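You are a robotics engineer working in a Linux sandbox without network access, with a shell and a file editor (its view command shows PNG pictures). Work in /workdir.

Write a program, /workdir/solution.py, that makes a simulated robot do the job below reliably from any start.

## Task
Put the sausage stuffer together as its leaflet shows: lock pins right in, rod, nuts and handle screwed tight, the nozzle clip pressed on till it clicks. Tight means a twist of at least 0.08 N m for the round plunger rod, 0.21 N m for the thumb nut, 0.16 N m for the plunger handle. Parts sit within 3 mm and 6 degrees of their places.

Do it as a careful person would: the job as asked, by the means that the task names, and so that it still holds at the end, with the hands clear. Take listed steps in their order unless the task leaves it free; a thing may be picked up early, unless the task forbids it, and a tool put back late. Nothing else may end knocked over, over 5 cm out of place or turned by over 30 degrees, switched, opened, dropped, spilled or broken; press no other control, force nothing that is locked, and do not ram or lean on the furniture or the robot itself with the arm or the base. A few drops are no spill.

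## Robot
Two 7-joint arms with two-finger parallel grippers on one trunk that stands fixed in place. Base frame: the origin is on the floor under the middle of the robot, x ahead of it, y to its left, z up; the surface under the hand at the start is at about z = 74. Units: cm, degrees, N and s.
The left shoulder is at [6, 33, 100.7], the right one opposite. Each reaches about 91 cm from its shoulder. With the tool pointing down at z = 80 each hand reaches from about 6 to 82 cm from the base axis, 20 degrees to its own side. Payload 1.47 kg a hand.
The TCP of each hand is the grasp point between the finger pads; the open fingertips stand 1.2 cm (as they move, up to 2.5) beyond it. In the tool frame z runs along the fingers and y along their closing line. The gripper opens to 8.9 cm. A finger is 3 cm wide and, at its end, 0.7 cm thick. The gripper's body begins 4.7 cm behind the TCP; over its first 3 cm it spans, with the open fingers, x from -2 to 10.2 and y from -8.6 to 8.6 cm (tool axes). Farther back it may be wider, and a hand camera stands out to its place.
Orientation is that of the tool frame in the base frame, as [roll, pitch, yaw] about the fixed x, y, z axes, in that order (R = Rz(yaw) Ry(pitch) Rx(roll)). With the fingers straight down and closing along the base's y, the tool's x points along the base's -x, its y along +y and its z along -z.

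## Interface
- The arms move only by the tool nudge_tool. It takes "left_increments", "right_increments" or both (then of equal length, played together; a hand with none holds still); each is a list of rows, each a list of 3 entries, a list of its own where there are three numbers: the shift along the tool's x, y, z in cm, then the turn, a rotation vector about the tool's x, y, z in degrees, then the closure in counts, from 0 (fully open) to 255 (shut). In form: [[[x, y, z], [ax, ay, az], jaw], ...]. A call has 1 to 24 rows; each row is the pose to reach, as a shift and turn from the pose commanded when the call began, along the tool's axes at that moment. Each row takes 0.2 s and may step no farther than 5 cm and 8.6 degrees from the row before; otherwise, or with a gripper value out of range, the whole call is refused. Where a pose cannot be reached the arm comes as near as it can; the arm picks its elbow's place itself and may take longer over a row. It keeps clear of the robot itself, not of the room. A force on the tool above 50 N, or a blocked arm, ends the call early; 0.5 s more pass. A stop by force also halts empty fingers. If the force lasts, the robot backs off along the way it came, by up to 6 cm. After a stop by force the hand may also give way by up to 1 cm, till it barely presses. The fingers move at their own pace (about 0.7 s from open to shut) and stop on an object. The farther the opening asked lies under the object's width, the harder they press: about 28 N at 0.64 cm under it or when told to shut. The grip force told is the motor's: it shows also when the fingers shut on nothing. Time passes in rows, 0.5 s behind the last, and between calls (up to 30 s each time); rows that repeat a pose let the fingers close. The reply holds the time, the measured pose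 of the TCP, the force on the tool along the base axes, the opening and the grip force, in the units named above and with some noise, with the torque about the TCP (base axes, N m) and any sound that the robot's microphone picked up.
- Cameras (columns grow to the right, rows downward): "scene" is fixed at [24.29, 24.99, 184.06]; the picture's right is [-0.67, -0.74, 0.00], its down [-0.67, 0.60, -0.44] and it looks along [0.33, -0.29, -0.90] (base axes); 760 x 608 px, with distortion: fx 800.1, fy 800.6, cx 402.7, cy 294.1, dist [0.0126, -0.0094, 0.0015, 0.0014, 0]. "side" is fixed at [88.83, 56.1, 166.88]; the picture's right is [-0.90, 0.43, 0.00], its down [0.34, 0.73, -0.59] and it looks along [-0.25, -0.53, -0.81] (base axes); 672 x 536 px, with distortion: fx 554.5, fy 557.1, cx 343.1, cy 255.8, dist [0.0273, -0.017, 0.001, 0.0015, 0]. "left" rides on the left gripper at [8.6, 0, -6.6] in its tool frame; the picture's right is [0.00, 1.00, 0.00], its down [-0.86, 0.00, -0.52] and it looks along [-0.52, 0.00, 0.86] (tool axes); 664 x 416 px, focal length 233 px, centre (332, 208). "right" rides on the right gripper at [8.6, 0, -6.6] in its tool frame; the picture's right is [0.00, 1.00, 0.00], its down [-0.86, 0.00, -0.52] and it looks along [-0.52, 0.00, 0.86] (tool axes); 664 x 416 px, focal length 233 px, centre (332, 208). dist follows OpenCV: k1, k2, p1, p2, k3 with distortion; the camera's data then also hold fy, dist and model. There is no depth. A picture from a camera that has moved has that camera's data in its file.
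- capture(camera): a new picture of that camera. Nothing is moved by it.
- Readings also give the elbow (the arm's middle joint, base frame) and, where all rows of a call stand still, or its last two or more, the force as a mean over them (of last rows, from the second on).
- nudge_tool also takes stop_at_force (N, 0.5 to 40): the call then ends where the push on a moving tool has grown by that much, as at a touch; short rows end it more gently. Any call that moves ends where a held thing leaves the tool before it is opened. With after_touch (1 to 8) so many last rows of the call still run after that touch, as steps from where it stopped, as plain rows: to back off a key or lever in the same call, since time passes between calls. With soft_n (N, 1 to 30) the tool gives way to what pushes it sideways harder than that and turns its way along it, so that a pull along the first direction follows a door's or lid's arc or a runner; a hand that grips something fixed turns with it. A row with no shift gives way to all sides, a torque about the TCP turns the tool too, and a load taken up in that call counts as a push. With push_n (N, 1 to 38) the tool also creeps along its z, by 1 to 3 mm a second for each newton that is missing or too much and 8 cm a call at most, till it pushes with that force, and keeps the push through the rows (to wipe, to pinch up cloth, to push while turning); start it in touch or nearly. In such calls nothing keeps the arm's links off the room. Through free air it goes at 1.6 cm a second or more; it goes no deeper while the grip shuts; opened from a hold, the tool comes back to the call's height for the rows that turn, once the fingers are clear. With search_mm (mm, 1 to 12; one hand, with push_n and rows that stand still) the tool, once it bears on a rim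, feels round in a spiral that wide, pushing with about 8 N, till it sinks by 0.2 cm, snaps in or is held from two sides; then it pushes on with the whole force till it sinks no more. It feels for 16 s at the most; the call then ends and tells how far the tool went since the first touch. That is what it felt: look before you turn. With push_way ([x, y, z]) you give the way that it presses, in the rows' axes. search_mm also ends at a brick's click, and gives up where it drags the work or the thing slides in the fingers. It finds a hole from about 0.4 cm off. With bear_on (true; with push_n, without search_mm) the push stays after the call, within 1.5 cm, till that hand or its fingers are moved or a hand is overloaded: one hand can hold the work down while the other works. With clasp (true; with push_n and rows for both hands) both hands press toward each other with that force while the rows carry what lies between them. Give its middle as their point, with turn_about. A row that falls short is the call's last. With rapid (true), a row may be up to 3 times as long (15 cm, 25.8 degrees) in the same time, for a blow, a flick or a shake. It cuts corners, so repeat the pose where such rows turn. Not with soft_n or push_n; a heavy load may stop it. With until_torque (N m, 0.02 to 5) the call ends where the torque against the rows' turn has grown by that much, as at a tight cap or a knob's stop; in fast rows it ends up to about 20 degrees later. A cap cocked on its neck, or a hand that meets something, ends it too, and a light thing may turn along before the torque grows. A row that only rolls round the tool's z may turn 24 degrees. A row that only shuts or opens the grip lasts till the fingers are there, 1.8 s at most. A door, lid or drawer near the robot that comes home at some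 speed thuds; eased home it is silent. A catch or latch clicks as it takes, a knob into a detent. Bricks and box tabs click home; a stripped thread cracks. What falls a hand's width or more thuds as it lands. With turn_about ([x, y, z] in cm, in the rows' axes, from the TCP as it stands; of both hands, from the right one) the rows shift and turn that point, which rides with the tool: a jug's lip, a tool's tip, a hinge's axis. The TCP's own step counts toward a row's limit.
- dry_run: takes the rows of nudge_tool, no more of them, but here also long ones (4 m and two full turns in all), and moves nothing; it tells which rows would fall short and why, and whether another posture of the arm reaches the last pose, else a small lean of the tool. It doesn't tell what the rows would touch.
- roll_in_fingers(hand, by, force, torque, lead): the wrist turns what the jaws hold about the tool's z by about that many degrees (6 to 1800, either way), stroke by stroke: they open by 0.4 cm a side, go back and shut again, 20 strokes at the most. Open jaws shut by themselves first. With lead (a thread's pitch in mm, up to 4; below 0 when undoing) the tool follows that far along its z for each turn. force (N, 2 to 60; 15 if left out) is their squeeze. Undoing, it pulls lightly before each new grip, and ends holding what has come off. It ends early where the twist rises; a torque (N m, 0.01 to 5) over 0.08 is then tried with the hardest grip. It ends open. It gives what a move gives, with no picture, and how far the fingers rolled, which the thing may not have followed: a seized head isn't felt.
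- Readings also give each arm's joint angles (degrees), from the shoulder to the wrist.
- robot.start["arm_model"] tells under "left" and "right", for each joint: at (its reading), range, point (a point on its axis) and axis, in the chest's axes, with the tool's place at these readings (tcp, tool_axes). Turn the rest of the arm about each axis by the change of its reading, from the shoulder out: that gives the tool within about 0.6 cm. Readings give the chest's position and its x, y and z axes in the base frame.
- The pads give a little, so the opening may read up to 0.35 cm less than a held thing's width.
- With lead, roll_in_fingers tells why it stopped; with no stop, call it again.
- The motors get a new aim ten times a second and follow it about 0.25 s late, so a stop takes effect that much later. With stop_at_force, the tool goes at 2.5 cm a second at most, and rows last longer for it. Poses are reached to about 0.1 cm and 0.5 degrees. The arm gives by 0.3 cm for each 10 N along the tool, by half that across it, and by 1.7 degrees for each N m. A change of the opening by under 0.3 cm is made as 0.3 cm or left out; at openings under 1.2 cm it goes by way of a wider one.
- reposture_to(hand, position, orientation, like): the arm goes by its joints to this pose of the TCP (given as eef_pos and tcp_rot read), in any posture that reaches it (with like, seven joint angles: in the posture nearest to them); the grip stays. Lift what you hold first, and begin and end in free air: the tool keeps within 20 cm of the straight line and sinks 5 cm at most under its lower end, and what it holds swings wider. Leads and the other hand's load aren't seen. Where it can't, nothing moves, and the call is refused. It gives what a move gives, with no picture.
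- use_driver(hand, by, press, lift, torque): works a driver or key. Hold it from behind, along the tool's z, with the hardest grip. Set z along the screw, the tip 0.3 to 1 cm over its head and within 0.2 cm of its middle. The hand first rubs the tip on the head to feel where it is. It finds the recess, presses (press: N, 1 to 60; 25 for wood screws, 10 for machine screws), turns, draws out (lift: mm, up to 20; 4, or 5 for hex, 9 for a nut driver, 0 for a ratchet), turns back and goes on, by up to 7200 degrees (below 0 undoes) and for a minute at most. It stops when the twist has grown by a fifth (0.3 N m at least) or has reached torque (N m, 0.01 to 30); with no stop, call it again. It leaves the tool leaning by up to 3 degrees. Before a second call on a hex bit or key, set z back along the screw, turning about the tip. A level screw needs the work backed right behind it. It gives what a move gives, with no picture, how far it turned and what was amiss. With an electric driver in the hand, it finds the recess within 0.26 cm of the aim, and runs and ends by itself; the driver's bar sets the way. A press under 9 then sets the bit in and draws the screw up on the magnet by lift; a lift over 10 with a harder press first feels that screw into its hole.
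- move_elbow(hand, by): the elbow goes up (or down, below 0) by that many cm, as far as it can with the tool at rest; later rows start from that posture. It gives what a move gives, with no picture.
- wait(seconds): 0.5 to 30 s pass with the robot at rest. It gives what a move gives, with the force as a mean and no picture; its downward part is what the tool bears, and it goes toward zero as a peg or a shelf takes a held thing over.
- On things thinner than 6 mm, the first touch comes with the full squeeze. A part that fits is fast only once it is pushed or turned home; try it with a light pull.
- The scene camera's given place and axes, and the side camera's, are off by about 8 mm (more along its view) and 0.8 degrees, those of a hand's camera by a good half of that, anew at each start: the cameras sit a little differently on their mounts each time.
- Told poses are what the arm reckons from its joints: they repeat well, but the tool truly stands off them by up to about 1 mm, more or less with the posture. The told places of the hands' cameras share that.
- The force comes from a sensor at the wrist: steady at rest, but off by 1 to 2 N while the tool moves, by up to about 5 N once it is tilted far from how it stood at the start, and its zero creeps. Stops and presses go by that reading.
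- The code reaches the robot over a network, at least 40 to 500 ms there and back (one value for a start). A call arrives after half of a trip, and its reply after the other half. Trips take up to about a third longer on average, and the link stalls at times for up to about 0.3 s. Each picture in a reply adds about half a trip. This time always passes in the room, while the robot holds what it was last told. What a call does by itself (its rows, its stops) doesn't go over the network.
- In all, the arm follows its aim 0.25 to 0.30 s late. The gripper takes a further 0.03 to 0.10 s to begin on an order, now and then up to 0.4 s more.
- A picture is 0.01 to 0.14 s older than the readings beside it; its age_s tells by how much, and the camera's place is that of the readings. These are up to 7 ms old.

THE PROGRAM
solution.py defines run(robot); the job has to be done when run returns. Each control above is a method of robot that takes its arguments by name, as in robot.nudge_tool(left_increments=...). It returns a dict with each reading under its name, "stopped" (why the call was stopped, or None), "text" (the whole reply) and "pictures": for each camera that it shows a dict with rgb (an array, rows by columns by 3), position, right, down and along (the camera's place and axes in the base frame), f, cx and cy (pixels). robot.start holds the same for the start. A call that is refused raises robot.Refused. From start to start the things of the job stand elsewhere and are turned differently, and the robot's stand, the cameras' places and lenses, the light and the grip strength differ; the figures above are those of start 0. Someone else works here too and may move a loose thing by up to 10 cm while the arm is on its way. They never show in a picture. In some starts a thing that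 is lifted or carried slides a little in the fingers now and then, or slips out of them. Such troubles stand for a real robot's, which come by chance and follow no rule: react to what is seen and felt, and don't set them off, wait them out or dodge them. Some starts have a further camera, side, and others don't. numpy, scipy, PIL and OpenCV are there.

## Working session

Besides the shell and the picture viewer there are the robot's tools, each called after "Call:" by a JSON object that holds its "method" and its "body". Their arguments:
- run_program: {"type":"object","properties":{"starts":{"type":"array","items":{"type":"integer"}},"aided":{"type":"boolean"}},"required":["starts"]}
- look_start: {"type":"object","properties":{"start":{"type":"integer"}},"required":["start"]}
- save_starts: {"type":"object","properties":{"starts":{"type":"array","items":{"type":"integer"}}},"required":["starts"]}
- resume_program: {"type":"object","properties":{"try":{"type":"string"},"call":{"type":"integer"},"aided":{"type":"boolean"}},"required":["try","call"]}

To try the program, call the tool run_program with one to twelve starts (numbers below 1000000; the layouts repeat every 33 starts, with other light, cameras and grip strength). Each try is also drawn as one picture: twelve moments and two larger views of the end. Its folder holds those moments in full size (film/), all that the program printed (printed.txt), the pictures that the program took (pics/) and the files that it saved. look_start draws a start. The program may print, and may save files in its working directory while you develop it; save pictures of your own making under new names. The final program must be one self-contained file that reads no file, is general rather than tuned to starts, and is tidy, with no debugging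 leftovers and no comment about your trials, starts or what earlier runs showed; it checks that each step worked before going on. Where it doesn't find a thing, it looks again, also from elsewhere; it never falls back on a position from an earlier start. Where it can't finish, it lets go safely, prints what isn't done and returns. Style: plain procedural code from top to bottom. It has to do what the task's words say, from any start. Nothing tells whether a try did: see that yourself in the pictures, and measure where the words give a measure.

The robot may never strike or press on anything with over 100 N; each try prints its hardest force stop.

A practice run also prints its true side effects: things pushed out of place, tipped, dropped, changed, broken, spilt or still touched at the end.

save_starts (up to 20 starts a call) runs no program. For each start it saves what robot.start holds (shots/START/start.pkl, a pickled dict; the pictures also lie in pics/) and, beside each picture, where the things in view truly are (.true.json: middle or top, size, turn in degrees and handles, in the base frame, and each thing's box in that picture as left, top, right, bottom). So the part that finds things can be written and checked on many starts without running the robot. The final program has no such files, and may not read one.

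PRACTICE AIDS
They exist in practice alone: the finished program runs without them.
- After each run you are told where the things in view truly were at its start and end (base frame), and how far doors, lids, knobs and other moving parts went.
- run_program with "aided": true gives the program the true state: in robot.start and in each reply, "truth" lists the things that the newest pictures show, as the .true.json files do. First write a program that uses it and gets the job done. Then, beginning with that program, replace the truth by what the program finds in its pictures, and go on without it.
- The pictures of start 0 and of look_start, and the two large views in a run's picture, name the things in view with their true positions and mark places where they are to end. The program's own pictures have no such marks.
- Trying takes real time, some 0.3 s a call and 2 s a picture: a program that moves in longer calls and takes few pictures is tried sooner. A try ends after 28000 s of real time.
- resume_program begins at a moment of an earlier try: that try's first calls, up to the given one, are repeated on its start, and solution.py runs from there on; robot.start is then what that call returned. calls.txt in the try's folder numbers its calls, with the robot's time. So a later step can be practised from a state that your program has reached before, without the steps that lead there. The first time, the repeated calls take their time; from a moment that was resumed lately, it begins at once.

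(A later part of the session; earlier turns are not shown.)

```bash
cd /workdir; cat src/25_arm.py src/30_vision.py
```

```text
# ---------------------------------------------------------------- the arms

SHOULDERS = {"left": np.array([6.0, 33.0, 100.7]), "right": np.array([6.0, -33.0, 100.7])}
SIGNS = {"left": np.array([-1, 1, -1, 1, -1, 1, -1]), "right": np.ones(7)}
LOWEST, HIGHEST = np.array([-175, -116, -175, -3, -175, -95, -175]), np.array([175, 118, 175, 181, 175, 178, 175])
UPPER_ARM, FOREARM, WRIST, FLANGE = np.array([(5.25, 0, 29.3), (-7.75, 0, 34.25), (-7.6, 0, 9.7), (0, 0, 14.97)])
WIDEST = 8.88
DOWN = turn(y=180)


def about_y(angles):
    return Rotation.from_rotvec(np.outer(angles, (0, 1, 0)), degrees=True).as_matrix()


def about_z(angles):
    return Rotation.from_rotvec(np.outer(angles, (0, 0, 1)), degrees=True).as_matrix()


def forward(hand, postures):
    """For rows of joint angles: the tool's poses, the elbows and the wrists."""
    q = (np.atleast_2d(postures) * SIGNS[hand]).T
    axes = about_z(q[0]) @ about_y(q[1]) @ about_z(q[2])
    elbows = SHOULDERS[hand] + axes @ UPPER_ARM
    axes = axes @ about_y(q[3])
    wrists = elbows + axes @ FOREARM
    axes = axes @ about_z(q[4]) @ about_y(q[5])
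    tools = np.tile(np.eye(4), (len(axes), 1, 1))
    tools[:, :3, 3], tools[:, :3, :3] = wrists + axes @ (WRIST + FLANGE), axes @ about_z(q[6] + 180)
    return tools, elbows, wrists


def spare_reach(hand, tool):
    """How much farther the arm could stretch at this pose of the tool."""
    x, y, z = apply(inverse(tool), SHOULDERS[hand])
    return np.linalg.norm(UPPER_ARM) + np.linalg.norm(FOREARM) - np.hypot(z + WRIST[2] + FLANGE[2], np.hypot(x, y) + WRIST[0])


def postures_for(hand, tool):
    """Rows of joint angles that give this pose, one set for each angle of the last joint."""
    last = np.tile(np.arange(-172.0, 173, 2), 2)
    branch = np.repeat((1, -1), len(last) // 2)
    palm = tool[:3, :3] @ about_z(180 - last)
    wrist = tool[:3, 3] - SHOULDERS[hand] - palm @ (WRIST + FLANGE)
    upper, fore = np.linalg.norm(UPPER_ARM), np.linalg.norm(FOREARM)
    cosine = ((wrist ** 2).sum(1) - upper ** 2 - fore ** 2) / (2 * upper * fore)
    bend = np.degrees(np.arccos(np.clip(cosine, -1, 1))) + angle_between(UPPER_ARM, FOREARM)
    local = about_y(-bend) @ UPPER_ARM + FOREARM
    hinge = palm[:, :, 1]
    level = wrist - hinge * (wrist * hinge).sum(1, keepdims=True)
    along = local[:, 2] / np.linalg.norm(level, axis=1)
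    fine = (abs(cosine) < 1) & (abs(along) < 1)
    if not fine.any():
        return np.zeros((0, 7))
    last, branch, palm, wrist, bend, local, hinge, level, along = (
        values[fine] for values in (last, branch, palm, wrist, bend, local, hinge, level, along))
    z = along[:, None] * unit(level) + (branch * np.sqrt(1 - along ** 2))[:, None] * np.cross(hinge, unit(level))
    x = (wrist - local[:, 2:] * z) / local[:, :1]
    elbow = np.stack([x, np.cross(z, x), z], axis=2)
    top, end = elbow @ about_y(-bend), elbow.transpose(0, 2, 1) @ palm
    rest = np.c_[bend, np.degrees([np.arctan2(-end[:, 0, 1], end[:, 1, 1]), np.arctan2(-end[:, 2, 0], end[:, 2, 2])]).T, last]
    rows = np.vstack([np.c_[np.degrees([np.arctan2(s * top[:, 1, 2], s * top[:, 0, 2]), s * np.arccos(np.clip(top[:, 2, 2], -1, 1)),
                                        np.arctan2(s * top[:, 2, 1], -s * top[:, 2, 0])]).T, rest] for s in SIDES]) * SIGNS[hand]
    return rows[((rows > LOWEST + 3) & (rows < HIGHEST - 3)).all(1)]


def strain(hand, postures):
    """How awkward postures are: twisted, near a joint's stop or nearly straight."""
    margin = np.minimum(postures - LOWEST, HIGHEST - postures)
    twist = (postures[:, 2] / 45) ** 2 + (postures[:, 0] / 110) ** 2 + (postures[:, 4] / 110) ** 2
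    return twist + 2 * (ramp(margin, 30, 5) ** 2).sum(1) + 3 * ramp(postures[:, 3], 60, 25) ** 2


def fingertip(width):
    """How far the fingertips stand beyond the TCP."""
    return np.sqrt(5.5 ** 2 - (width / 2 - 0.9) ** 2) - 3.0


def pad_shape(width):
    y, tip = width / 2, fingertip(width)
    return both_sides(joined(box((-1.5, 1.5), (y, y + 0.7), (tip - 4, tip)), box((-0.8, 0.8), (y + 0.6, y + 1.3), (tip - 4, tip - 0.9))))


def linkage_shape(width):
    y, tip = width / 2, fingertip(width)
    return both_sides(joined(box((-1.45, 1.45), (y + 0.2, y + 1.9), (tip - 5.2, tip - 3.8)), box((-1.2, 1.2), (y, y + 3.4), (tip - 7, tip - 5.2)),
                             box((-0.7, 0.7), (y + 2, y + 5.2), (tip - 8.6, tip - 6.3))))


HOUSING = joined(box((-2.4, 2.9), (-5.1, 5.1), (-8.2, -4.85)), box((-3.7, 3.5), (-5.1, 5.1), (-15, -8.2)),
                 box((-5.6, -3.2), (-1.7, 1.7), (-11.8, -8.2)))
CAMERA = joined(box((7.1, 10.6), (-1.2, 1.2), (-9.9, -6.7)), box((3.5, 7.5), (-0.5, 0.5), (-12.6, -9.2)))


def skin(model, step, margin=0.0):
    """Balls all over a shape's surface, as rows of centre and radius."""
    points = []
    for solid in model["solids"]:
        xs, ys, zs = (np.linspace(-half, half, int(2 * half / step) + 2) for half in solid[12:15])
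        if solid[15] < 99:
            angles = np.linspace(0, 2 * np.pi, int(6 * solid[15] / step) + 4, endpoint=False)
            grid = np.array([(solid[15] * np.cos(angle), solid[15] * np.sin(angle), z) for angle in angles for z in zs])
        else:
            grid = np.array(list(itertools.product(xs, ys, zs)))
            grid = grid[(abs(grid) > solid[12:15] - 1e-6).any(1)]
        points.append(apply(inverse(solid[:12].reshape(3, 4)), grid))
    points = np.vstack(points)
    return np.c_[points, np.full(len(points), margin)]


HOUSING_SKIN = np.vstack([skin(HOUSING, 2.1, 0.6), skin(CAMERA, 1.8, 0.5), [(0, 0, z, 5.5) for z in (-18, -22, -26)]])


@functools.lru_cache(maxsize=None)
def finger_skin(width):
    return np.vstack([skin(pad_shape(width), 0.9), skin(linkage_shape(width), 1.5, 0.3)])


@functools.lru_cache(maxsize=None)
def part_skin(kind):
    return skin(SHAPES[kind], 1.0)


def placed(balls, pose):
    return np.c_[apply(pose, balls[:, :3]), balls[:, 3]]


def forearm_balls(elbow, wrist):
    share = np.linspace(0, 1, 9)[:, None]
    return np.c_[elbow + share * (wrist - elbow), np.interp(share, (0, 0.4, 0.8, 1), (8.5, 7, 6, 6.5))]


# ---------------------------------------------------------------- pictures
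# A view holds a hand camera's picture, the tool's pose and the opening when it was taken.

MOUNT = shift(8.62, 0, -6.6) @ turn(y=-31.1) @ turn(z=90)
mounts = {hand: MOUNT for hand in HANDS}
wood_tints = {}


def tints(rgb):
    """Red over green, green over blue and brightness, all as logarithms."""
    logs = np.log(cv2.GaussianBlur(rgb.astype(np.float32), (0, 0), 0.6) + 6)
    return logs[..., 0] - logs[..., 1], logs[..., 1] - logs[..., 2], logs[..., 1]


def learn_wood(hand, picture):
    """The bench fills most of the first picture; all colours are judged against it."""
    warm, yellow, _ = (plane[40:230, 130:530].ravel() for plane in tints(picture["rgb"]))
    tint = np.median(warm), np.median(yellow)
    for width in (0.15, 0.1, 0.06):
        near = np.hypot(warm - tint[0], yellow - tint[1]) < width
        tint = np.median(warm[near]), np.median(yellow[near])
    wood_tints[hand] = tint


def colour_maps(hand, rgb):
    """For each colour of the kit, how much each pixel looks like it."""
    warm, yellow, light = tints(rgb)
    warm, yellow = warm - wood_tints[hand][0], yellow - wood_tints[hand][1]
    wood = (np.hypot(warm, yellow) < 0.11).astype(np.float32)
    level = np.median(light[wood > 0]) if wood.sum() > 500 else np.percentile(light, 70)
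    total, weight = (cv2.resize(cv2.GaussianBlur(cv2.resize(plane, (42, 26), interpolation=cv2.INTER_AREA), (0, 0), 3),
                                wood.shape[::-1]) for plane in (wood * light, wood))
    light = light - (total + 0.05 * level) / (weight + 0.05)
    red = ramp(warm, 0.15, 0.55) * ramp(yellow, 0.4, 0.15)
    blue = ramp(-warm - yellow, 0.7, 1.2)
    black = ramp(-light - yellow, 0.6, 1.3) * ramp(warm, 0.3, 0.12) * (1 - blue)
    white = ramp(-yellow, 0.1, 0.26) * ramp(light, -0.35, 0.05) * ramp(warm, 0.15, 0) * (1 - blue)
    return np.dstack([0 * red, red, ramp(yellow, 0.15, 0.65), blue, black, white]).astype(np.float32)


def make_view(hand, picture, tool, width):
    rgb = cv2.GaussianBlur(picture["rgb"].astype(np.float32), (0, 0), 0.5)
    shades = np.dstack([rgb.mean(2), 1.6 * (rgb[..., 0] - rgb[..., 1]), 1.6 * (rgb[..., 1] - rgb[..., 2])])
    return {"hand": hand, "tool": tool, "width": width, "shades": shades, "colours": colour_maps(hand, picture["rgb"]),
            "f": picture["f"], "centre": np.array([picture["cx"], picture["cy"]]) - 0.5}


def camera_of(view):
    return view["tool"] @ mounts[view["hand"]]


def pixels_of(view, seen):
    """The pixels of points that are given in the camera's axes."""
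    return view["centre"] + view["f"] * seen[..., :2] / np.maximum(seen[..., 2:], 0.1)


def sample(image, pixels):
    flat = pixels.reshape(len(pixels), -1, 2).astype(np.float32)
    values = cv2.remap(image, flat, None, cv2.INTER_LINEAR, borderMode=cv2.BORDER_REPLICATE)
    return values.reshape(pixels.shape[:-1] + image.shape[2:])


def outline(view, model, pose, others, camera=None, thin=1):
    """The model's edge points that the camera can see, with their outward normals in the picture."""
    into_camera = inverse(camera_of(view) if camera is None else camera) @ pose
    eye = inverse(into_camera)[:3, 3]
    edges = model["edges"][::thin]
    sight = unit(eye - edges[:, :3])
    first, second = (edges[:, 6:9] * sight).sum(1), (edges[:, 9:12] * sight).sum(1)
    smooth = ~edges[:, 6:12].any(1)
    rim = smooth | ((first > 0) != (second > 0))
    keep = rim | ((np.minimum(first, second) > 0.15) & (edges[:, 12] < 0.12))
    edges, sight, rim, smooth = edges[keep], sight[keep], rim[keep], smooth[keep]
    faces = edges[:, 6:9] + edges[:, 9:12]
    out = unit(np.cross(edges[:, 3:6], sight))
    out[(out * faces).sum(1) < 0] *= -1
    square = np.cross(edges[:, 3:6], np.cross(eye - edges[:, :3], edges[:, 3:6]))
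    lean = np.minimum(edges[:, 12:13] / np.linalg.norm(square, axis=1, keepdims=True), 0.99)
    out = np.sqrt(1 - lean ** 2) * out + lean * unit(square)
    points = edges[:, :3] + edges[:, 12:13] * np.where(rim[:, None], out, unit(faces))
    seen = apply(into_camera, points)
    pixels = pixels_of(view, seen)
    along = pixels_of(view, apply(into_camera, points + 0.01 * edges[:, 3:6])) - pixels
    normals = unit(along[:, ::-1] * (1, -1))
    normals[(normals * (pixels_of(view, apply(into_camera, points + 0.01 * out)) - pixels)).sum(1) < 0] *= -1
    keep = (seen[:, 2] > 1) & (pixels > 4).all(1) & (pixels < np.array(view["shades"].shape[1::-1]) - 5).all(1)
    keep &= np.linalg.norm(np.cross(edges[:, 3:6], sight), axis=1) > 0.25
    keep[keep] = ~hidden(model["solids"], eye, points[keep] + 0.03 * sight[keep])
    keep[keep] = ~hidden(moved_solids(others, inverse(pose)), eye, points[keep] + 0.2 * sight[keep], margin=-0.03)
    free = rim.copy()
    free[keep] &= ~hidden(model["solids"], eye, points[keep] + 0.12 * out[keep], beyond=3)
    return {"points": points[keep], "pixels": pixels[keep], "normals": normals[keep], "free": free[keep],
            "colour": np.where(free, edges[:, 13], STEEL)[keep].astype(int)}


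def match_edges(view, edge, reach):
    """For each edge point, where along its normal the picture has an edge, and how clear that is."""
    offsets = np.arange(-reach - 2, reach + 2.1, 0.5)
    across = edge["normals"][:, None, ::-1] * (1, -1)
    line = edge["pixels"][:, None] + offsets[:, None] * edge["normals"][:, None]
    shades = sum(sample(view["shades"], line + side * across) for side in (-1.2, 0, 1.2)) / 3
    slope = np.linalg.norm(shades[:, 2:] - shades[:, :-2], axis=2)
    peak = (slope[:, 3:-3] >= slope[:, 2:-4]) & (slope[:, 3:-3] > slope[:, 4:-2])
    sharp = slope[:, 3:-3] - 0.35 * (slope[:, :-6] + slope[:, 6:])
    clear = np.maximum(sharp, 0) / (shades[:, 4:-4, 0] + 12)
    clear = clear / (clear + 0.06)
    for colour in set(edge["colour"]) - {STEEL}:
        rows = edge["colour"] == colour
        likeness = sample(np.ascontiguousarray(view["colours"][..., colour]), line[rows])
        clear[rows] *= 0.3 + 0.9 * np.clip(likeness[:, :-8] - likeness[:, 8:], -0.2, 0.8)
    best = (peak * clear * np.exp(-0.5 * (offsets[4:-4] / reach) ** 2)).argmax(1)
    rows = np.arange(len(best))
    before, at, after = (slope[rows, best + k] for k in (2, 3, 4))
    fine = np.clip(0.25 * (after - before) / np.maximum(2 * at - before - after, 1e-6), -0.25, 0.25)
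    return offsets[4:-4][best] + fine, (peak * clear)[rows, best]


def fit(scenes, spread, reaches, first=0.0):
    """Find the numbers that bring modelled edges onto the pictured ones.

    scenes(numbers) lists (view, camera, model, pose, other solids); the numbers are expected
    within their spread of zero. Returns them, the share of edges met, and their count.
    """
    spread = np.asarray(spread, float)
    numbers, share, count = first + np.zeros(len(spread)), 0.0, 0
    for reach in reaches:
        now = scenes(numbers)
        nudged = [scenes(numbers + 1e-3 * row) for row in np.eye(len(spread))]
        slopes, misses, weights = [], [], []
        for index, (view, camera, model, pose, others) in enumerate(now):
            edge = outline(view, model, pose, others, camera)
            if len(edge["points"]) < 4:
                continue
            miss, clear = match_edges(view, edge, reach)
            moves = [pixels_of(view, apply(inverse(scene[index][1]) @ scene[index][3], edge["points"])) - edge["pixels"]
                     for scene in nudged]
            slopes.append((np.array(moves) * edge["normals"]).sum(2).T / 1e-3)
            misses.append(miss)
            weights.append(clear ** 2)
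        if not slopes:
            return numbers, 0.0, 0
        slopes, misses, weights = np.vstack(slopes), np.hstack(misses), np.hstack(weights)
        step = np.zeros(len(spread))
        for scale in np.linspace(reach, max(0.5, reach / 5), 5):
            trust = weights / (1 + ((misses - slopes @ step) / scale) ** 2) ** 2
            step = np.linalg.solve((slopes.T * trust) @ slopes + np.diag(spread ** -2), slopes.T @ (trust * misses) - numbers / spread ** 2)
        numbers = numbers + step
        share = np.mean(ramp(np.sqrt(weights), 0.15, 0.5) * ramp(abs(misses - slopes @ step), 1.6, 0.8))
        count = len(misses)
    return numbers, share, count
```

```bash
cd /workdir; cat src/40_motion.py src/50_sight.py
```

```text
# ---------------------------------------------------------------- what is known, and moving about

link = {}        # the robot, and the hand that was used last
arms = {}        # for each hand its latest readings and the pose that it was told to hold
places = {}      # the pose of each thing that lies or stands somewhere
held = {}        # for each hand with a part in it, the part's name and its pose in the tool's frame
fitted = []      # the parts that are on the base

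ROOM = joined(box((20, 140), (-120, 120), (40, BENCH)), box((-40, 140), (-90, -54), (40, 200)), box((-30, 14), (-14, 14), (40, 150)))


class Trouble(Exception):
    """A step did not go as planned."""


def take_readings(reply):
    for hand in HANDS:
        pose = shift(*reply[hand + "_eef_pos"])
        pose[:3, :3] = Rotation.from_euler("xyz", reply[hand + "_tcp_rot"], degrees=True).as_matrix()
        arms.setdefault(hand, {"aim": pose, "jaw": 0}).update(
            pose=pose, joints=np.array(reply[hand + "_joint angles"]), width=reply[hand + "_grip_width"],
            squeeze=reply[hand + "_grip_force"], force=np.array(reply[hand + "_wrist_force"]), torque=np.array(reply[hand + "_torque"]))


def order(control, **arguments):
    reply = getattr(link["robot"], control)(**arguments)
    take_readings(reply)
    return reply


def nudge(hand, steps, **options):
    """Play rows of six numbers each, counted from the pose that the hand was told to hold."""
    arm = arms[hand]
    rows = [[[float(value) for value in step[:3]], [float(value) for value in step[3:]], arm["jaw"]] for step in steps]
    reply = order("nudge_tool", **{hand + "_increments": rows}, **options)
    arm["aim"] = stepped(arm["aim"], steps[-1])
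    miss = abs(step_between(arm["aim"], arm["pose"]))
    if reply["stopped"] or "push_n" in options or "soft_n" in options or any("out of reach" in key for key in reply) or miss[3:].max() > 4:
        arm["aim"] = arm["pose"]
    return reply


def glide(hand, goal, pace=2.0, **options):
    """Move the tool in a straight line, by at most pace cm a row. Returns whether it got there."""
    step = step_between(arms[hand]["aim"], goal)
    count = int(max(np.linalg.norm(step[:3]) / pace, np.linalg.norm(step[3:]) / 6)) + 1
    for left in range(count, 0, -24):
        step = step_between(arms[hand]["aim"], goal)
        if nudge(hand, [step * row / left for row in range(1, min(left, 24) + 1)], **options)["stopped"]:
            return False
    return np.linalg.norm(arms[hand]["pose"][:3, 3] - goal[:3, 3]) < 0.8


def set_jaws(hand, width):
    arms[hand]["jaw"] = int(np.clip(round(255 * (1 - width / WIDEST)), 0, 255))
    return nudge(hand, [np.zeros(6)])


def hand_solids(hand, tool):
    """The hand and what it holds."""
    width = arms[hand]["width"]
    load = [moved(shape_of(held[hand][0]), held[hand][1])] if hand in held else []
    return moved_solids(joined(pad_shape(width), linkage_shape(width), HOUSING, *load)["solids"], tool)


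def arm_solids(hand):
    (tool,), (elbow,), (wrist,) = forward(hand, arms[hand]["joints"])
    forearm = moved(tube(7, -6, np.linalg.norm(wrist - elbow) + 6), aimed(elbow, wrist - elbow, (0, 1, 0)))
    return np.vstack([hand_solids(hand, tool), joined(forearm, moved(joined(CAMERA, tube(5.5, -30, -15)), tool))["solids"]])


def solids_of(names):
    return np.vstack([np.zeros((0, 17))] + [moved_solids(shape_of(name)["solids"], places[name]) for name in names])


def obstacles(*without):
    return np.vstack([ROOM["solids"], solids_of(name for name in places if name not in without)])


def hand_gap(solids, tool, width):
    return min(gap(solids, placed(finger_skin(round(width, 1)), tool)), gap(solids, placed(HOUSING_SKIN, tool)))


def arm_gap(hand, posture, solids):
    """The room round the whole arm, with its load, in this posture."""
    (tool,), (elbow,), (wrist,) = forward(hand, posture)
    load = [gap(solids, placed(part_skin(kind_of(held[hand][0])), tool @ held[hand][1]))] if hand in held else []
    return min(hand_gap(solids, tool, arms[hand]["width"]), gap(solids, forearm_balls(elbow, wrist)), *load)


def best_posture(hand, tool, solids=None, like=None):
    """The least awkward posture for a pose, and its cost. With like, one that is near that posture."""
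    postures = postures_for(hand, tool)
    costs = strain(hand, postures)
    if like is not None:
        costs = 0.1 * costs + (((postures - like) / 30) ** 2).sum(1)
    best = None, np.inf
    for index in np.argsort(costs)[:60:3]:
        if costs[index] >= best[1]:
            break
        _, (elbow,), (wrist,) = forward(hand, postures[index])
        room = 4.0 if solids is None else gap(solids, forearm_balls(elbow, wrist))
        if room > 0 and costs[index] + (4 - room) / 2 < best[1]:
            best = postures[index], costs[index] + (4 - room) / 2
    return best


def raised(hand, posture, height):
    """A like posture with the tool higher up, drawn in as far as the arm's reach demands."""
    tool = shift(z=height) @ forward(hand, posture)[0][0]
    while spare_reach(hand, tool) < 2 and tool[0, 3] > 25:
        tool = shift(*unit((SHOULDERS[hand] - tool[:3, 3]) * (1, 1, 0))) @ tool
    higher = best_posture(hand, tool, like=posture)[0]
    return posture if higher is None else higher


def route_risk(hand, route, solids):
    """By how much the arm lacks the room that it should have on its way through these postures."""
    way = np.vstack([np.linspace(one, two, int(abs(two - one).max() / 2.5) + 2) for one, two in zip(route, route[1:])])
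    tools = forward(hand, way)[0]
    ends = [(0.8 * arm_gap(hand, way[end], solids), tools[end, :3, 3]) for end in (0, -1)]
    risk, skip = 0.0, 0
    for posture, tool in zip(way, tools):
        skip -= 1
        if skip < 0:
            need = min(2.5, *(min(room, 1.0) + 0.12 * np.linalg.norm(tool[:3, 3] - place) for room, place in ends))
            room = arm_gap(hand, posture, solids)
            risk, skip = max(risk, need - room), int(room >= 4)
        if risk > 3:
            break
    return risk


def routes(hand, start, end):
    yield [start, end]
    for height in (7, 14):
        yield [start, raised(hand, (start + end) / 2, height), end]
    for height in (6, 12, 20, 28):
        one, two = raised(hand, start, height), raised(hand, end, height)
        yield from ([start, one, end], [start, two, end], [start, one, two, end], [start, one, raised(hand, (one + two) / 2, 8), two, end])


def repose(hand, tool, posture):
    reply = order("reposture_to", hand=hand, position=[float(value) for value in tool[:3, 3]], like=[float(value) for value in posture],
                  orientation=[float(value) for value in Rotation.from_matrix(tool[:3, :3]).as_euler("xyz", degrees=True)])
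    arms[hand]["aim"] = arms[hand]["pose"] if reply["stopped"] else tool
    if reply["stopped"]:
        raise Trouble(f"the {hand} arm was stopped on its way: {reply['stopped']}")


def travel(hand, tool, posture=None):
    """Bring the tool to a pose in free air, round whatever is in the way."""
    solids = np.vstack([obstacles(), arm_solids(OTHER[hand])])
    end = best_posture(hand, tool, solids, posture)[0]
    if end is None:
        raise Trouble(f"the {hand} arm cannot reach where it should go")
    best = np.inf, None
    for route in routes(hand, arms[hand]["joints"], end):
        best = min(best, (route_risk(hand, route, solids), route), key=lambda pair: pair[0])
        if best[0] <= 0:
            break
    if best[0] > 1.5:
        raise Trouble(f"the {hand} arm has no clear way")
    for via in best[1][1:-1]:
        repose(hand, forward(hand, via)[0][0], via)
    repose(hand, tool, end)


def rest_pose(hand):
    return shift(34, SHOULDERS[hand][1] * 0.95, 104) @ turn(z=180) @ DOWN


def make_way_for(hand):
    """Send the other arm back to its own side."""
    other = OTHER[hand]
    if np.linalg.norm(arms[other]["pose"][:3, 3] - rest_pose(other)[:3, 3]) > 2:
        travel(other, rest_pose(other))


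# ---------------------------------------------------------------- looking

ON_BENCH = (0.5, 0.5, 0.02, 0, 0, 5)
IN_FINGERS = (0.3, 0.05, 0.15, 0.7, 3, 1.5)


def look(hand):
    picture = link["robot"].capture(camera=hand)["pictures"][hand]
    return view_from(hand, picture)


def view_from(hand, picture):
    tool = arms[hand]["pose"].copy()
    tool[:3, :3] = Rotation.from_matrix(np.c_[picture["right"], picture["down"], picture["along"]]).as_matrix() @ MOUNT[:3, :3].T
    view = make_view(hand, picture, tool, arms[hand]["width"])
    view["robot"] = np.vstack([hand_solids(hand, tool), arm_solids(OTHER[hand])])
    return view


def fit_pose(model, pose, views, others, spread, frame, tries=1):
    """Improve a pose by a step along the axes of the frame. Returns it and the share of edges that it meets."""
    blinds = [np.vstack([others, view["robot"]]) for view in views]
    spread = np.array(spread) + 1e-5

    def changed(numbers):
        return stepped(frame, numbers) @ inverse(frame) @ pose

    def scenes(numbers):
        return [(view, camera_of(view), model, changed(numbers), blind) for view, blind in zip(views, blinds)]

    results = [fit(scenes, spread, (5, 3, 2, 2))]
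    for first in np.random.default_rng(0).normal(size=(tries - 1, 6)):
        results.append(fit(scenes, spread, (14, 10, 7, 5, 3, 2, 2), first * spread * (len(results) > 1)))
    most = max(count for _, _, count in results) + 1
    numbers, share, _ = max(results, key=lambda result: result[1] * min(1.0, 1.5 * result[2] / most) - 0.004 * np.linalg.norm(result[0] / spread))
    return changed(numbers), share


def middle_of(name):
    edges = shape_of(name)["edges"][:, :3]
    return (edges.min(0) + edges.max(0)) / 2


def refit(name, views, spread=ON_BENCH, tries=6):
    """Where the pictures show a thing that is near its known place."""
    return fit_pose(shape_of(name), places[name], views, solids_of(other for other in places if other != name), spread,
                    shift(*apply(places[name], middle_of(name))), tries)


def refit_machine(view):
    """Move the base and what is fitted to it to where the picture shows them."""
    names = ["base"] + fitted
    machine = joined(*(moved(shape_of(name), places[name]) for name in names))
    change, share = fit_pose(machine, np.eye(4), [view], solids_of(name for name in places if name not in names),
                             (0.15, 0.15, 0.06, 0, 0, 0.5), places["base"], 3)
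    places.update({name: change @ places[name] for name in names})
    return share


def refit_held(view, spread=IN_FINGERS, tries=8):
    """How the picture shows the part lying in the fingers."""
    hand, tool = view["hand"], view["tool"]
    name, grip = held[hand]
    fingers = moved_solids(joined(pad_shape(view["width"]), linkage_shape(view["width"]))["solids"], tool)
    pose, share = fit_pose(shape_of(name), tool @ grip, [dict(view, robot=fingers)], solids_of(places), spread,
                           tool @ shift(z=fingertip(view["width"]) - 0.8), tries)
    return inverse(tool) @ pose, share


def finger_edges(width):
    """The edges of the finger pads that the hand's own camera sees."""
    y, tip = width / 2 + 0.015, fingertip(width) - 0.2
    edges = []
    for side in SIDES:
        edges += [straight_edge((-1.43, side * y, tip - 3.4), (-1.43, side * y, tip - 0.4), (0, -side, 0), (-1, 0, 0), 0, BLACK),
                  straight_edge((-1.1, side * y, tip), (1.1, side * y, tip), (0, -side, 0), (0, 0, 1), 0, BLACK),
                  straight_edge((1.47, side * (y + 0.05), tip + 0.05), (1.47, side * (y + 0.45), tip + 0.05), (1, 0, 0), (0, 0, 1), 0, BLACK)]
    return shape(edges)


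def calibrate(views):
    """Find how the cameras sit on the hands, from pictures of the base and of the fingers."""
    start, others = dict(mounts), solids_of(name for name in places if name != "base")
    pads = [finger_edges(view["width"]) for view in views]
    blinds = [np.vstack([others, view["robot"]]) for view in views]

    def scenes(numbers):
        mount = {hand: stepped(start[hand], numbers[6 * k:6 * k + 6]) for k, hand in enumerate(HANDS, 1)}
        base = stepped(places["base"], numbers[:6])
        return [scene for view, edges, blind in zip(views, pads, blinds) for camera in [view["tool"] @ mount[view["hand"]]]
                for scene in ((view, camera, SHAPES["base"], base, blind), (view, camera, edges, view["tool"], others[:0]))]

    numbers, share, _ = fit(scenes, (1, 1, 0.05, 0.1, 0.1, 3) + (0.3, 0.3, 0.3, 0.5, 0.5, 0.5) * 2, (12, 9, 6, 4, 3, 2, 2))
    places["base"] = stepped(places["base"], numbers[:6])
    mounts.update({hand: stepped(start[hand], numbers[6 * k:6 * k + 6]) for k, hand in enumerate(HANDS, 1)})
    return share


def viewpoint(point, distance, bearing, slant, roll=0):
    """The tool's pose from which its camera looks at a point, along a bearing and so far off the vertical."""
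    return shift(*point) @ turn(z=bearing) @ turn(y=180 - slant) @ turn(z=roll + 90) @ shift(z=-distance) @ inverse(MOUNT)
```

```bash
cd /workdir; cat src/60_grasp.py src/70_handling.py dev/hooks.py dev/common.py dev/truthpose.py dev/exp1.py dev/build.py dev/l.sh dev/v.py
```

```text
# ---------------------------------------------------------------- choosing a grip
# A hold is a point of a part, the axis along which the fingers close on it, its width there,
# the room to leave on each side, how far below the point the pads may go, and a cost.

HOLDS = {
    "base": [((0, 0, 6.8), Y, 8.0, 0.44, 0.6, 0)],
    "gasket": [((0, 4.26, 0.29), Y, 0.92, 0.7, 0.2, 0)],
    "seal": [((0, 3.49, 0.39), Y, 1.03, 0.55, 0.17, 0)],
    "piston": [((0, 0, 2.55), Y, 2.4, 1.0, 0.6, 0)],
    "rod": [((0, 0, 10.6), Y, 1.4, 0.8, 0.9, 0), ((0, 0, 8.0), Y, 1.4, 0.8, 2, 1), ((0, 0, 5.5), Y, 1.4, 0.8, 2, 1)],
    "barrel": [((0, 0, z), Y, 8.7, 0.09, 2.2, cost) for z, cost in ((7, 0), (5.5, 0.5), (8.5, 0.5))],
    "post": [((0, 0, z), axis, 1.4, 0.7, 2, cost) for z, cost in ((9, 0), (11.5, 0.5), (14, 1)) for axis in (X, Y)],
    "pin": [((0.9, 0, 0), Y, 1.85, 0.8, 0.8, 0)],
    "crossbar": [((0, y, 0.7), X, 3.2, 0.9, 0.55, abs(y) / 2) for y in (0, 3)] + [((0, 4, 0.7), Z, 1.4, 0.9, 1.4, 1)],
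    "nut": [((0, 0, 1.15), Y, 2.94, 0.9, 0.65, 0)],
    "handle": [((0, 0, 2.1), X, 2.1, 0.9, 1.0, 0), ((0, 0, 1.57), Z, 3.14, 0.9, 0.9, 0), ((0, 3.8, 1.57), Z, 3.14, 0.9, 0.9, 0.5)],
    "nozzle": [((-3.9, 0, 0), Y, 2.15, 0.8, 0.9, 0)],
    "clip": [((0, 0, 0.3), Y, 5.9, 0.7, 0.9, 0)],
}
# How far each part goes in, along its way, from where it can first touch.
TRAVELS = {"gasket": 1.4, "piston": 0.2, "seal": 1.0, "rod": 1.35, "barrel": 16.8, "post": 3.3, "pin": 3.0, "crossbar": 5.4,
           "nut": 1.25, "handle": 1.3, "nozzle": 3.7, "clip": 1.4}
STANDOFF = 5.0


def way_of(name):
    return X if kind_of(name) == "pin" else -Z


def grips_of(name, pose):
    """All ways to take a part that lies so."""
    grips, seen = [], set()
    for (point, axis, width, slack, sink, cost), twin in itertools.product(HOLDS[kind_of(name)], SYMMETRIES[kind_of(name)]):
        point, axis = apply(pose @ twin, point), (pose @ twin)[:3, :3] @ axis
        if abs(axis[2]) > 0.3:
            continue
        sink = min(sink, point[2] - BENCH - 0.17)
        for tilt, flip in itertools.product(range(-75, 76, 15), (0, 180)):
            sine, cosine = abs(np.sin(np.radians(tilt))), np.cos(np.radians(tilt))
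            inset = min(1.5, max(sink / 2, sink - 1.3 * cosine) / max(sine, 1e-3))
            depth = min(1.5, (sink - inset * sine) / cosine)
            upright = aimed(point, axis * axis[2] - Z, np.cross(Z, axis))
            tool = upright @ turn(y=-tilt) @ shift(np.sign(tilt) * (inset - 1.5), 0, depth - fingertip(width)) @ turn(z=flip)
            key = tuple(np.round(tool[:3].ravel() + 0.013, 1))
            if key not in seen:
                seen.add(key)
                grips.append({"tool": tool, "grip": inverse(tool) @ pose, "width": width, "opening": min(width + 2 * slack, WIDEST),
                              "cost": cost + (tilt / (50 if sink > 0.45 else 8)) ** 2 + 0.3 * (1.5 - inset) / sink, "twin": twin})
    return grips


def crowding(others, poses, width):
    """The cost of coming close to other things at these poses of the hand; infinite where it would touch."""
    room = 4.0
    for tool in poses:
        room = min(room, hand_gap(others, tool, width))
        if room < 0.08:
            return np.inf
    return 3 * ramp(room, 1.0, 0.08) ** 2


def reach_cost(hand, poses):
    spare = min(spare_reach(hand, tool) for tool in poses)
    return np.inf if spare < 0.25 else 2 * ramp(spare, 3, 0.25) ** 2


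def lift_of(name):
    """Far enough up to be clear of the rack or of whatever the part lies beside."""
    return 4.5 if kind_of(name) in ("post", "rod") else 2.0


def taking(hand, name, grip, without=()):
    """The cost of taking a part with this grip, and the posture for it."""
    tool = grip["tool"]
    approach = [tool @ shift(z=-back) for back in (0, 2.5, STANDOFF)]
    lifted = shift(z=lift_of(name)) @ tool
    cost = reach_cost(hand, [tool, lifted, approach[-1]])
    others, own = solids_of(other for other in places if other not in (name, *without)), np.vstack([ROOM["solids"], solids_of([name])])
    if cost == np.inf or min(hand_gap(own, pose, grip["opening"]) for pose in approach[:2]) < 0.03:
        return np.inf, None
    cost += max(crowding(others, approach, grip["opening"]), crowding(others, [tool, lifted], grip["width"]))
    if cost == np.inf:
        return np.inf, None
    posture, awkward = best_posture(hand, tool, np.vstack([ROOM["solids"], others]))
    return cost + awkward, posture


def leaving(hand, name, grip, goals, back):
    """The cheapest of these goals for a part so gripped, which comes to it from the offset back: cost, goal and posture."""
    others = solids_of(other for other in places if other != name)
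    options = []
    for goal in goals:
        tool = goal @ inverse(grip["grip"])
        cost = reach_cost(hand, [tool, shift(*back) @ tool]) if tool[2, 2] < 0.1 else np.inf
        if cost < np.inf:
            options.append((cost + strain(hand, postures_for(hand, tool)).min(initial=np.inf), cost, goal, tool))
    best = np.inf, None, None
    for bound, cost, goal, tool in sorted(options, key=lambda option: option[0]):
        if bound >= best[0]:
            break
        if hand_gap(ROOM["solids"], tool, grip["width"]) < 0.03:
            continue
        cost += crowding(others, [shift(*share * back) @ tool for share in (0, 0.3, 0.6, 1)], grip["width"]) / 2
        if cost < np.inf:
            cost += crowding(others, [tool @ shift(z=-away) for away in (0, 2.5, STANDOFF)], min(grip["width"] + 0.55, WIDEST)) / 2
        if cost < best[0]:
            posture, awkward = best_posture(hand, tool, np.vstack([ROOM["solids"], others]))
            best = min(best, (cost + awkward, goal, posture), key=lambda option: option[0])
    return best


def choose_grip(name, afterwards, hands=HANDS, without=()):
    """The best hand and grip for a part, given afterwards(hand, grip), the cost of what is to be done with it."""
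    options = []
    for hand, grip in itertools.product(hands, grips_of(name, places[name])):
        cost = grip["cost"] + reach_cost(hand, [grip["tool"], shift(z=lift_of(name)) @ grip["tool"]])
        if cost < np.inf:
            options.append((cost, hand, grip))
    best, later, least = {"total": np.inf}, {}, {}
    for bound, hand, grip in sorted(options, key=lambda option: option[0]):
        key = hand, tuple(np.round((grip["grip"] @ grip["twin"])[:3].ravel() + 0.013, 1))
        if bound + later.get(key, 0) >= best["total"]:
            continue
        cost, posture = taking(hand, name, grip, without)
        if cost + grip["cost"] < best["total"] and key not in later:
            later[key] = afterwards(hand, grip)
        if cost + grip["cost"] + later.get(key, 0) < best["total"]:
            best = dict(grip, hand=hand, posture=posture, total=cost + grip["cost"] + later[key])
    return best if best["total"] < np.inf else None


def seat_of(name):
    return places["base"] @ SEATS[name]


def seating(hand, name, grip):
    """The best way to bring a part, so gripped, to its seat."""
    kind, seat = kind_of(name), seat_of(name)
    way = seat[:3, :3] @ way_of(name)
    short = TRAVELS[kind] + 0.2 if kind in ("gasket", "seal") else 0
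    goals = [shift(*-short * way) @ seat @ twin for twin in SYMMETRIES[kind]]
    return leaving(hand, name, grip, goals, -(TRAVELS[kind] + 1.2 - short) * way)


# ---------------------------------------------------------------- taking and putting

def settle():
    order("wait", seconds=0.5)


def grasp(name, grip):
    """Go to a part, look at it once more, and close the fingers on it."""
    hand = grip["hand"]
    make_way_for(hand)
    set_jaws(hand, grip["opening"])
    travel(hand, grip["tool"] @ shift(z=-STANDOFF), grip["posture"])
    pose, share = refit(name, [look(hand)])
    if share < 0.4:
        raise Trouble(f"the {name} is not where it was")
    places[name] = pose
    tool = pose @ inverse(grip["grip"])
    glide(hand, tool @ shift(z=1 - STANDOFF))
    if not glide(hand, tool, 0.5, stop_at_force=8):
        glide(hand, tool @ shift(z=-STANDOFF))
        raise Trouble(f"the fingers met something on their way to the {name}")
    set_jaws(hand, 0)
    if not -0.5 < arms[hand]["width"] - grip["width"] < 0.4:
        set_jaws(hand, grip["opening"])
        glide(hand, tool @ shift(z=-STANDOFF))
        raise Trouble(f"the fingers did not close on the {name} as they should")


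def take(name, grip):
    """Pick a part up and see how it lies in the fingers."""
    hand = grip["hand"]
    grasp(name, grip)
    offset = (inverse(arms[hand]["pose"]) @ places.pop(name))[:3, 3] - grip["grip"][:3, 3]
    held[hand] = name, shift(offset[0], 0, offset[2]) @ grip["grip"]
    glide(hand, shift(z=lift_of(name)) @ arms[hand]["aim"], 0.8)
    check_grip(look(hand))


def check_grip(view):
    hand = view["hand"]
    name = held[hand][0]
    grip, share = refit_held(view)
    if share < 0.3:
        raise Trouble(f"the {name} is not seen in the fingers")
    held[hand] = name, grip


def let_go(hand, room=0.5):
    """Open the fingers and draw them back."""
    name, grip = held.pop(hand)
    places[name] = arms[hand]["pose"] @ grip
    set_jaws(hand, arms[hand]["width"] + 2 * room + 0.2)
    glide(hand, arms[hand]["aim"] @ shift(z=-STANDOFF), 0.8)


def calibration_views(hand):
    """Pictures of the base from several sides."""
    make_way_for(hand)
    point, views = apply(places["base"], (-1, 0, 4)), []
    ahead = heading(point - SHOULDERS[hand])
    for bearing, roll, slants in ((ahead, 0, range(30, 70, 5)), (ahead, 180, range(-10, 40, 5)), (ahead * 2.5, 0, range(55, 80, 5))):
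        solids = np.vstack([obstacles(), arm_solids(OTHER[hand])])
        for slant, distance in itertools.product(slants, (21, 25)):
            tool = viewpoint(point, distance, bearing, slant, roll)
            if spare_reach(hand, tool) > 1.5 and hand_gap(solids, tool, WIDEST) > 3 and best_posture(hand, tool, solids)[0] is not None:
                travel(hand, tool)
                views.append(look(hand))
                break
    return views


# ================= development hooks (never in the final file)
import warnings; warnings.filterwarnings('ignore')
import time as _time, pickle as _pickle, sys as _sys, traceback as _tb, os as _os
np.set_printoptions(precision=2, suppress=True, linewidth=200)
_L = {'f': None, 'calls': 0, 'pics': 0, 't': 0, 'truth': None, 'last': None}
def log(*a):
    if _L['f'] is None: _L['f'] = open('log.txt', 'w', buffering=1)
    print(f"[{_L['calls']} {_L['t']:.0f}s]", *a, file=_L['f'])
def say(*a): log('##', *a)
def _state(): return {'places': dict(places), 'held': dict(held), 'fitted': list(fitted), 'mounts': dict(mounts), 'wood': dict(wood_tints), 'arms': {h: dict(a) for h, a in arms.items()}, 'calls': _L['calls'], 'extra': {k: v for k, v in link.items() if k != 'robot'}}
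def checkpoint(tag):
    log('CHECKPOINT', tag); _pickle.dump(_state(), open(f"cp_{tag.replace(' ', '_')}.pkl", 'wb'))
def restore(robot, s):
    link['robot'] = robot; link.update(s.get('extra', {}))
    places.update(s['places']); held.update(s['held']); fitted.extend(s['fitted']); mounts.update(s['mounts']); wood_tints.update(s['wood']); arms.update(s['arms']); _L['calls'] = s['calls']
def _p(T): return ' '.join(f'{v:.2f}' for v in T[:3, 3]) + ' | ' + ' '.join(f'{v:.1f}' for v in Rotation.from_matrix(T[:3, :3]).as_euler('xyz', degrees=True))
def _v(v, d=2): return ' '.join(f'{x:.{d}f}' for x in v)
_order = order
def order(control, **kw):
    try: r = _order(control, **kw)
    except Exception as e:
        _L['calls'] += 1; log('REFUSED', control, e); raise
    _L['calls'] += 1; _L['t'] = r['t']; _L['last'] = r
    hands = [h for h in HANDS if kw.get('hand') == h or h + '_increments' in kw] or [_L.get('hand', 'left')]
    _L['hand'] = hands[0]
    extra = [f'{k}: {r[k]}' for k in r if not k.startswith(('left_', 'right_', 'chest', 'left joints', 'right joints')) and k not in ('t', 'text', 'truth', 'pictures', 'stopped', 'hardest press of base, trunk or arm so far')]
    opts = {k: v for k, v in kw.items() if not k.endswith('_increments') and k not in ('hand', 'position', 'orientation', 'like')}
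    for h in hands:
        a = arms[h]; rows = kw.get(h + '_increments')
        log(control[:5], h[0], (f'{len(rows)}r j{rows[-1][2]}' if rows else ''), opts or '', _p(a['pose']), 'F', _v(a['force'], 1), 'T', _v(a['torque']), 'w', a['width'], a['squeeze'], 'q', _v(a['joints'], 0), 'ey', round(r[h + '_elbow'][1]),
            ('dq %.0f' % abs(a['joints'] - kw['like']).max() if 'like' in kw else ''), ('STOP ' + r['stopped'].replace('stopped in ', '').replace('the force on the tool changed by as much', 'force')[:110]) if r['stopped'] else '', extra or '')
    return r
_view_from = view_from
def view_from(hand, picture):
    v = _view_from(hand, picture); _L['pics'] += 1; v['id'] = f"v{_L['calls']:04d}"
    cv2.imwrite(f"{v['id']}{hand[0]}.png", picture['rgb'][:, :, ::-1])
    _pickle.dump({'hand': hand, 'tool': v['tool'], 'width': v['width'], 'robot': v['robot'], 'pic': {k: x for k, x in picture.items() if k != 'rgb'}, 'state': _state(), 'truth': _L['truth']}, open(f"{v['id']}{hand[0]}.pkl", 'wb'))
    return v
def look(hand):
    r = link['robot'].capture(camera=hand); _L['calls'] += 1; _L['truth'] = r.get('truth')
    log('look', hand)
    return view_from(hand, r['pictures'][hand])
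def truth_of(*words):
    return [(t['name'], t['centre'], t['yaw'], t['tilt'], t['foot_top_z']) for t in _L['truth'] or [] if any(w in t['name'] for w in words)]
_refit = refit
def refit(name, views, *a, **k):
    pose, share = _refit(name, views, *a, **k)
    log('refit', name, _p(pose), 'moved', _v(apply(pose, middle_of(name)) - apply(places[name], middle_of(name))), f'share {share:.2f}')
    return pose, share
_refit_held = refit_held
def refit_held(view, *a, **k):
    pose, share = _refit_held(view, *a, **k); name, g = held[view['hand']]
    c = shift(z=fingertip(view['width']) - 0.8)
    log('held', name, 'change', _v(step_between(c, pose @ inverse(g) @ c)), f'share {share:.2f}')
    return pose, share
_refit_machine = refit_machine
def refit_machine(view):
    b = places['base']; s = _refit_machine(view); log('machine moved', _v(step_between(b, places['base'])), f'share {s:.2f}'); return s
_calibrate = calibrate
def calibrate(views):
    s = _calibrate(views); log('calibrated', round(s, 2), len(views), *[h + ' ' + _v(step_between(MOUNT, mounts[h])) for h in HANDS], 'base', _p(places['base'])); return s
_choose_grip = choose_grip
def choose_grip(name, *a, **k):
    t = _time.process_time(); g = _choose_grip(name, *a, **k)
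    log('grip', name, None if g is None else (g['hand'], _p(g['tool']), round(g['total'], 2)), f'cpu {_time.process_time() - t:.1f}'); return g
def begin_aided(robot):
    link['robot']=robot; take_readings(robot.start); _L['truth']=robot.start['truth']
    for h in HANDS: learn_wood(h,robot.start['pictures'][h])
    P=truth_poses(robot.start['truth']); places.update(P); places.update(truth_fixtures(P))
    views=calibration_views('left')+calibration_views('right')
    calibrate(views)
    Q=truth_poses(robot.start['truth'],True)
    for n in ('handle','clip'):
        a=refit(n,views); places[n]=Q[n]; b=refit(n,views); places[n]=max(a,b,key=lambda r:r[1])[0]
    checkpoint('cal')
def fetch(name,hands=HANDS):
    g=choose_grip(name,lambda h,g: seating(h,name,g)[0],hands)
    take(name,g); hand=g['hand']
    cost,goal,posture=seating(hand,name,dict(g,grip=held[hand][1]))
    return hand,goal,posture
def aim_over(hand,name,goal,posture,target,up,rel=None):
    """hover so that the part is `up` short of goal, look, correct; returns the corrected goal"""
    way=places['base'][:3,:3]@way_of(name)
    rel=inverse(places[target])@goal
    travel(hand,shift(*-(up+0.8)*way)@goal@inverse(held[hand][1]),posture)
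    for k in range(2):
        glide(hand,shift(*-up*way)@goal@inverse(held[hand][1]),0.5)
        v=look(hand); check_grip(v)
        refit_machine(v)
        if target!='base': places[target]=refit(target,[v],(0.15,0.15,0,0,0,0))[0]
        goal=places[target]@rel
        log('err',_v(step_between(shift(*-up*way)@goal,arms[hand]['pose']@held[hand][1])),truth_of(kind_of(name)))
    return goal,way
def report(hand,*names):
    v=look(hand); refit_machine(v)
    for n in names:
        pose,share=refit(n,[v],(0.3,0.3,0.3,2,2,0)); places[n]=pose
        log('REPORT',n,'off seat',_v(step_between(seat_of(n),pose)[:3]),'tilt',round(angle_between(pose[:3,2],Z),1),truth_of(kind_of(n)))
NAMES={'stuffer base':'base','yellow gasket':'gasket','white piston':'piston','blue seal':'seal','steel barrel':'barrel','square post':'post','lock pin':'pin','red crossbar':'crossbar','white nozzle':'nozzle','thumb nut':'nut','round plunger rod':'rod','plunger handle':'handle','nozzle clip':'clip'}
def truth_poses(T,flip=False):
    P={}; cnt={}
    for t in sorted(T,key=lambda t:-t['centre'][1]):
        if t['name'] not in NAMES: continue
        k=NAMES[t['name']]; n=k
        if k in('post','pin','nut'): cnt[k]=cnt.get(k,0)+1; n=f'{k} {cnt[k]}'
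        R=turn(z=t['yaw']+90)
        if k in('handle','clip') and t['tilt']>45: R=R@turn(y=-90 if flip else 90)
        if k=='crossbar' or k=='post': R=turn(z=wrapped(t['yaw']+90,180))
        mid=np.array([0,0,3.7]) if k=='base' else middle_of(k)
        P[n]=shift(*t['centre'])@R@shift(*-mid)
        if k in('base','piston','barrel','nut','crossbar') and t['foot_top_z'][0]<74.1: P[n][2,3]=BENCH
    return P
def truth_fixtures(P):
    g,s=P['gasket'][:3,3],P['seal'][:3,3]; m=(g*1.06+s*0.94)/2
    F={'rails':shift(m[0],m[1],BENCH)@turn(z=heading(g-s)-90)}
    if 'rod' in P: F['rack']=shift(*P['rod'][:2,3],BENCH)@turn(z=heading(P['post 1'][:3,0]))
    if 'nozzle' in P: F['cradle']=shift(z=-2.8)@P['nozzle']
    b=P['base'][:3,3]
    F['leaflet']=shift(b[0]+10.5,b[1],BENCH)
    return F
def run(robot):
    restore(robot,STATE); fitted.extend(['gasket','piston'])
    places['gasket']=seat_of('gasket'); places['piston']=seat_of('piston')
    name='seal'
    hand,goal,posture=fetch(name)
    goal,way=aim_over(hand,name,goal,posture,'piston',0.3)
    glide(hand,shift(z=-0.7)@goal@inverse(held[hand][1]),0.15,stop_at_force=3)
    look(hand)
    let_go(hand,0.2)
    places[name]=seat_of(name)
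    report(hand,name,'piston'); fitted.append(name)
    checkpoint(name+'_done')
    name='rod'
    hand,goal,posture=fetch(name)
    checkpoint(name+'_held')
    goal,way=aim_over(hand,name,goal,posture,'piston',1.8)
    checkpoint(name+'_over')
    glide(hand,shift(z=1.45)@goal@inverse(held[hand][1]),0.15,stop_at_force=3)
    glide(hand,shift(z=-0.1)@goal@inverse(held[hand][1]),0.15,stop_at_force=4)
    log('rod at',_v(step_between(seat_of(name),arms[hand]['pose']@held[hand][1])[:3]))
    look(hand); log(truth_of('rod','piston'))
    checkpoint(name+'_on')
    let_go(hand,0.5)
    report(hand,name,'piston')
    checkpoint(name+'_free')
import sys,glob,base64,pickle
# usage: build.py final | build.py dev [exp.py] [checkpoint.pkl]
src=''.join(open(f).read() for f in sorted(glob.glob('/workdir/src/*.py')))
if sys.argv[1]=='dev':
    src+=open('/workdir/dev/hooks.py').read()+'\n'+open('/workdir/dev/truthpose.py').read()
    for a in sys.argv[2:]:
        if a.endswith('.pkl'):
            raw=open(a,'rb').read(); src+=f"\nimport base64\nSTATE=_pickle.loads(base64.b64decode({base64.b64encode(raw)!r}))\n"; print('resume at call',pickle.loads(raw)['calls'])
        else: src+='\n'+open(a).read()
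    src+='''
_run=run
def run(robot):
    t=_time.time()
    try: _run(robot)
    except BaseException: log(_tb.format_exc()); print(_tb.format_exc()[-700:])
    log('END real',round(_time.time()-t),'cpu',round(_time.process_time()))
'''
open('/workdir/solution.py','w').write(src); compile(src,'s','exec'); print(len(src.splitlines()),'lines')
#!/bin/bash
# compact log: l.sh RUN [from] [to]
f=$(ls -d /workdir/runs/$1*)/log.txt
awk -v a=${2:-0} -v b=${3:-99999} '{n=substr($1,2)+0} (n>=a && n<=b) || $1 !~ /^\[/' $f | grep -v ' look \| repos ' | sed -E 's/ q( -?[0-9]+){7} ey -?[0-9]+//; s/np.float64//; s/stop_at_force/saf/; s/ +$//' | cut -c1-${W:-210}
# usage: v.py RUN "ids" [cols] [size] [names for overlay/crop, comma separated; '-' none] [raw]
exec(open('/workdir/dev/lib.py').read())
def load_view(run,i,after=False):
    f=glob.glob(f'{run}/v{int(i):04d}?.pkl')[0]; d=pickle.load(open(f,'rb')); s=d['state']
    for D,k in ((places,'places'),(held,'held'),(mounts,'mounts'),(wood_tints,'wood'),(arms,'arms')): D.clear(); D.update(s[k])
    fitted[:]=s['fitted']; link.update(s.get('extra',{}))
    pic=dict(d['pic'],rgb=cv2.imread(f[:-3]+'png')[:,:,::-1].copy())
    v=make_view(d['hand'],pic,d['tool'],d['width']); v['robot']=d['robot']; v['rgb']=pic['rgb']; v['name']=str(i); v['truth']=d['truth']
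    return v
def tile(v,items,size=520,draw=True,pad=14,gain=None):
    E=[outline(v,m,p,o) for m,p,o in items]; E=[e for e in E if len(e['pixels'])>2]
    if E:
        px=np.vstack([e['pixels'] for e in E]); lo=px.min(0)-pad; hi=px.max(0)+pad
    else: lo=np.zeros(2); hi=np.array([664,416.])
    s=size/max(hi-lo); M=np.array([[s,0,-lo[0]*s],[0,s,-lo[1]*s]])
    im=cv2.warpAffine(v['rgb'][:,:,::-1],M,(int((hi-lo)[0]*s),int((hi-lo)[1]*s)),flags=cv2.INTER_CUBIC)
    im=(255*(im/255.*(gain or min(2.5,215/np.percentile(im,98)))).clip(0,1)**0.8).astype(np.uint8)
    for e in E if draw else ():
        miss,cl=match_edges(v,e,2)
        for q,m,c in zip(e['pixels'],miss,cl): cv2.circle(im,tuple(((q-lo)*s*4).astype(int)),5,(0,255,0) if abs(m)<1 and c>0.25 else (255,0,255),-1,cv2.LINE_AA,2)
    if v['tool'][0,0]<0.3: im=im[::-1,::-1].copy()
    cv2.putText(im,v['name'],(4,16),0,0.5,(0,255,255),1); return im
def sheet(tiles,cols,out='/workdir/tmp/a.png'):
    rows=[]
    for i in range(0,len(tiles),cols):
        r=tiles[i:i+cols]; H=max(t.shape[0] for t in r); rows.append(np.hstack([cv2.copyMakeBorder(t,0,H-t.shape[0],0,2,0) for t in r]))
    W=max(r.shape[1] for r in rows); cv2.imwrite(out,np.vstack([cv2.copyMakeBorder(r,0,2,0,W-r.shape[1],0) for r in rows]))
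def items_of(v,names):
    it=[]
    fingers=moved_solids(joined(pad_shape(v['width']),linkage_shape(v['width']))['solids'],v['tool'])
    for n in names:
        if n in places: it.append((shape_of(n),places[n],np.vstack([solids_of(o for o in places if o!=n),v['robot']])))
        for h,(m,g) in held.items():
            if m==n: it.append((shape_of(n),(v['tool'] if h==v['hand'] else arms[h]['pose'])@g,np.vstack([solids_of(places),fingers])))
    return it
if __name__=='__main__':
    a=sys.argv; run=glob.glob('/workdir/runs/'+a[1]+'*')[0]; cols=int(a[3]) if len(a)>3 else 3; size=int(a[4]) if len(a)>4 else 520
    names=a[5].split(',') if len(a)>5 else []
    T=[]
    for i in a[2].split():
        v=load_view(run,i); T.append(tile(v,items_of(v,names),size,draw=len(a)<7))
    sheet(T,cols)
```

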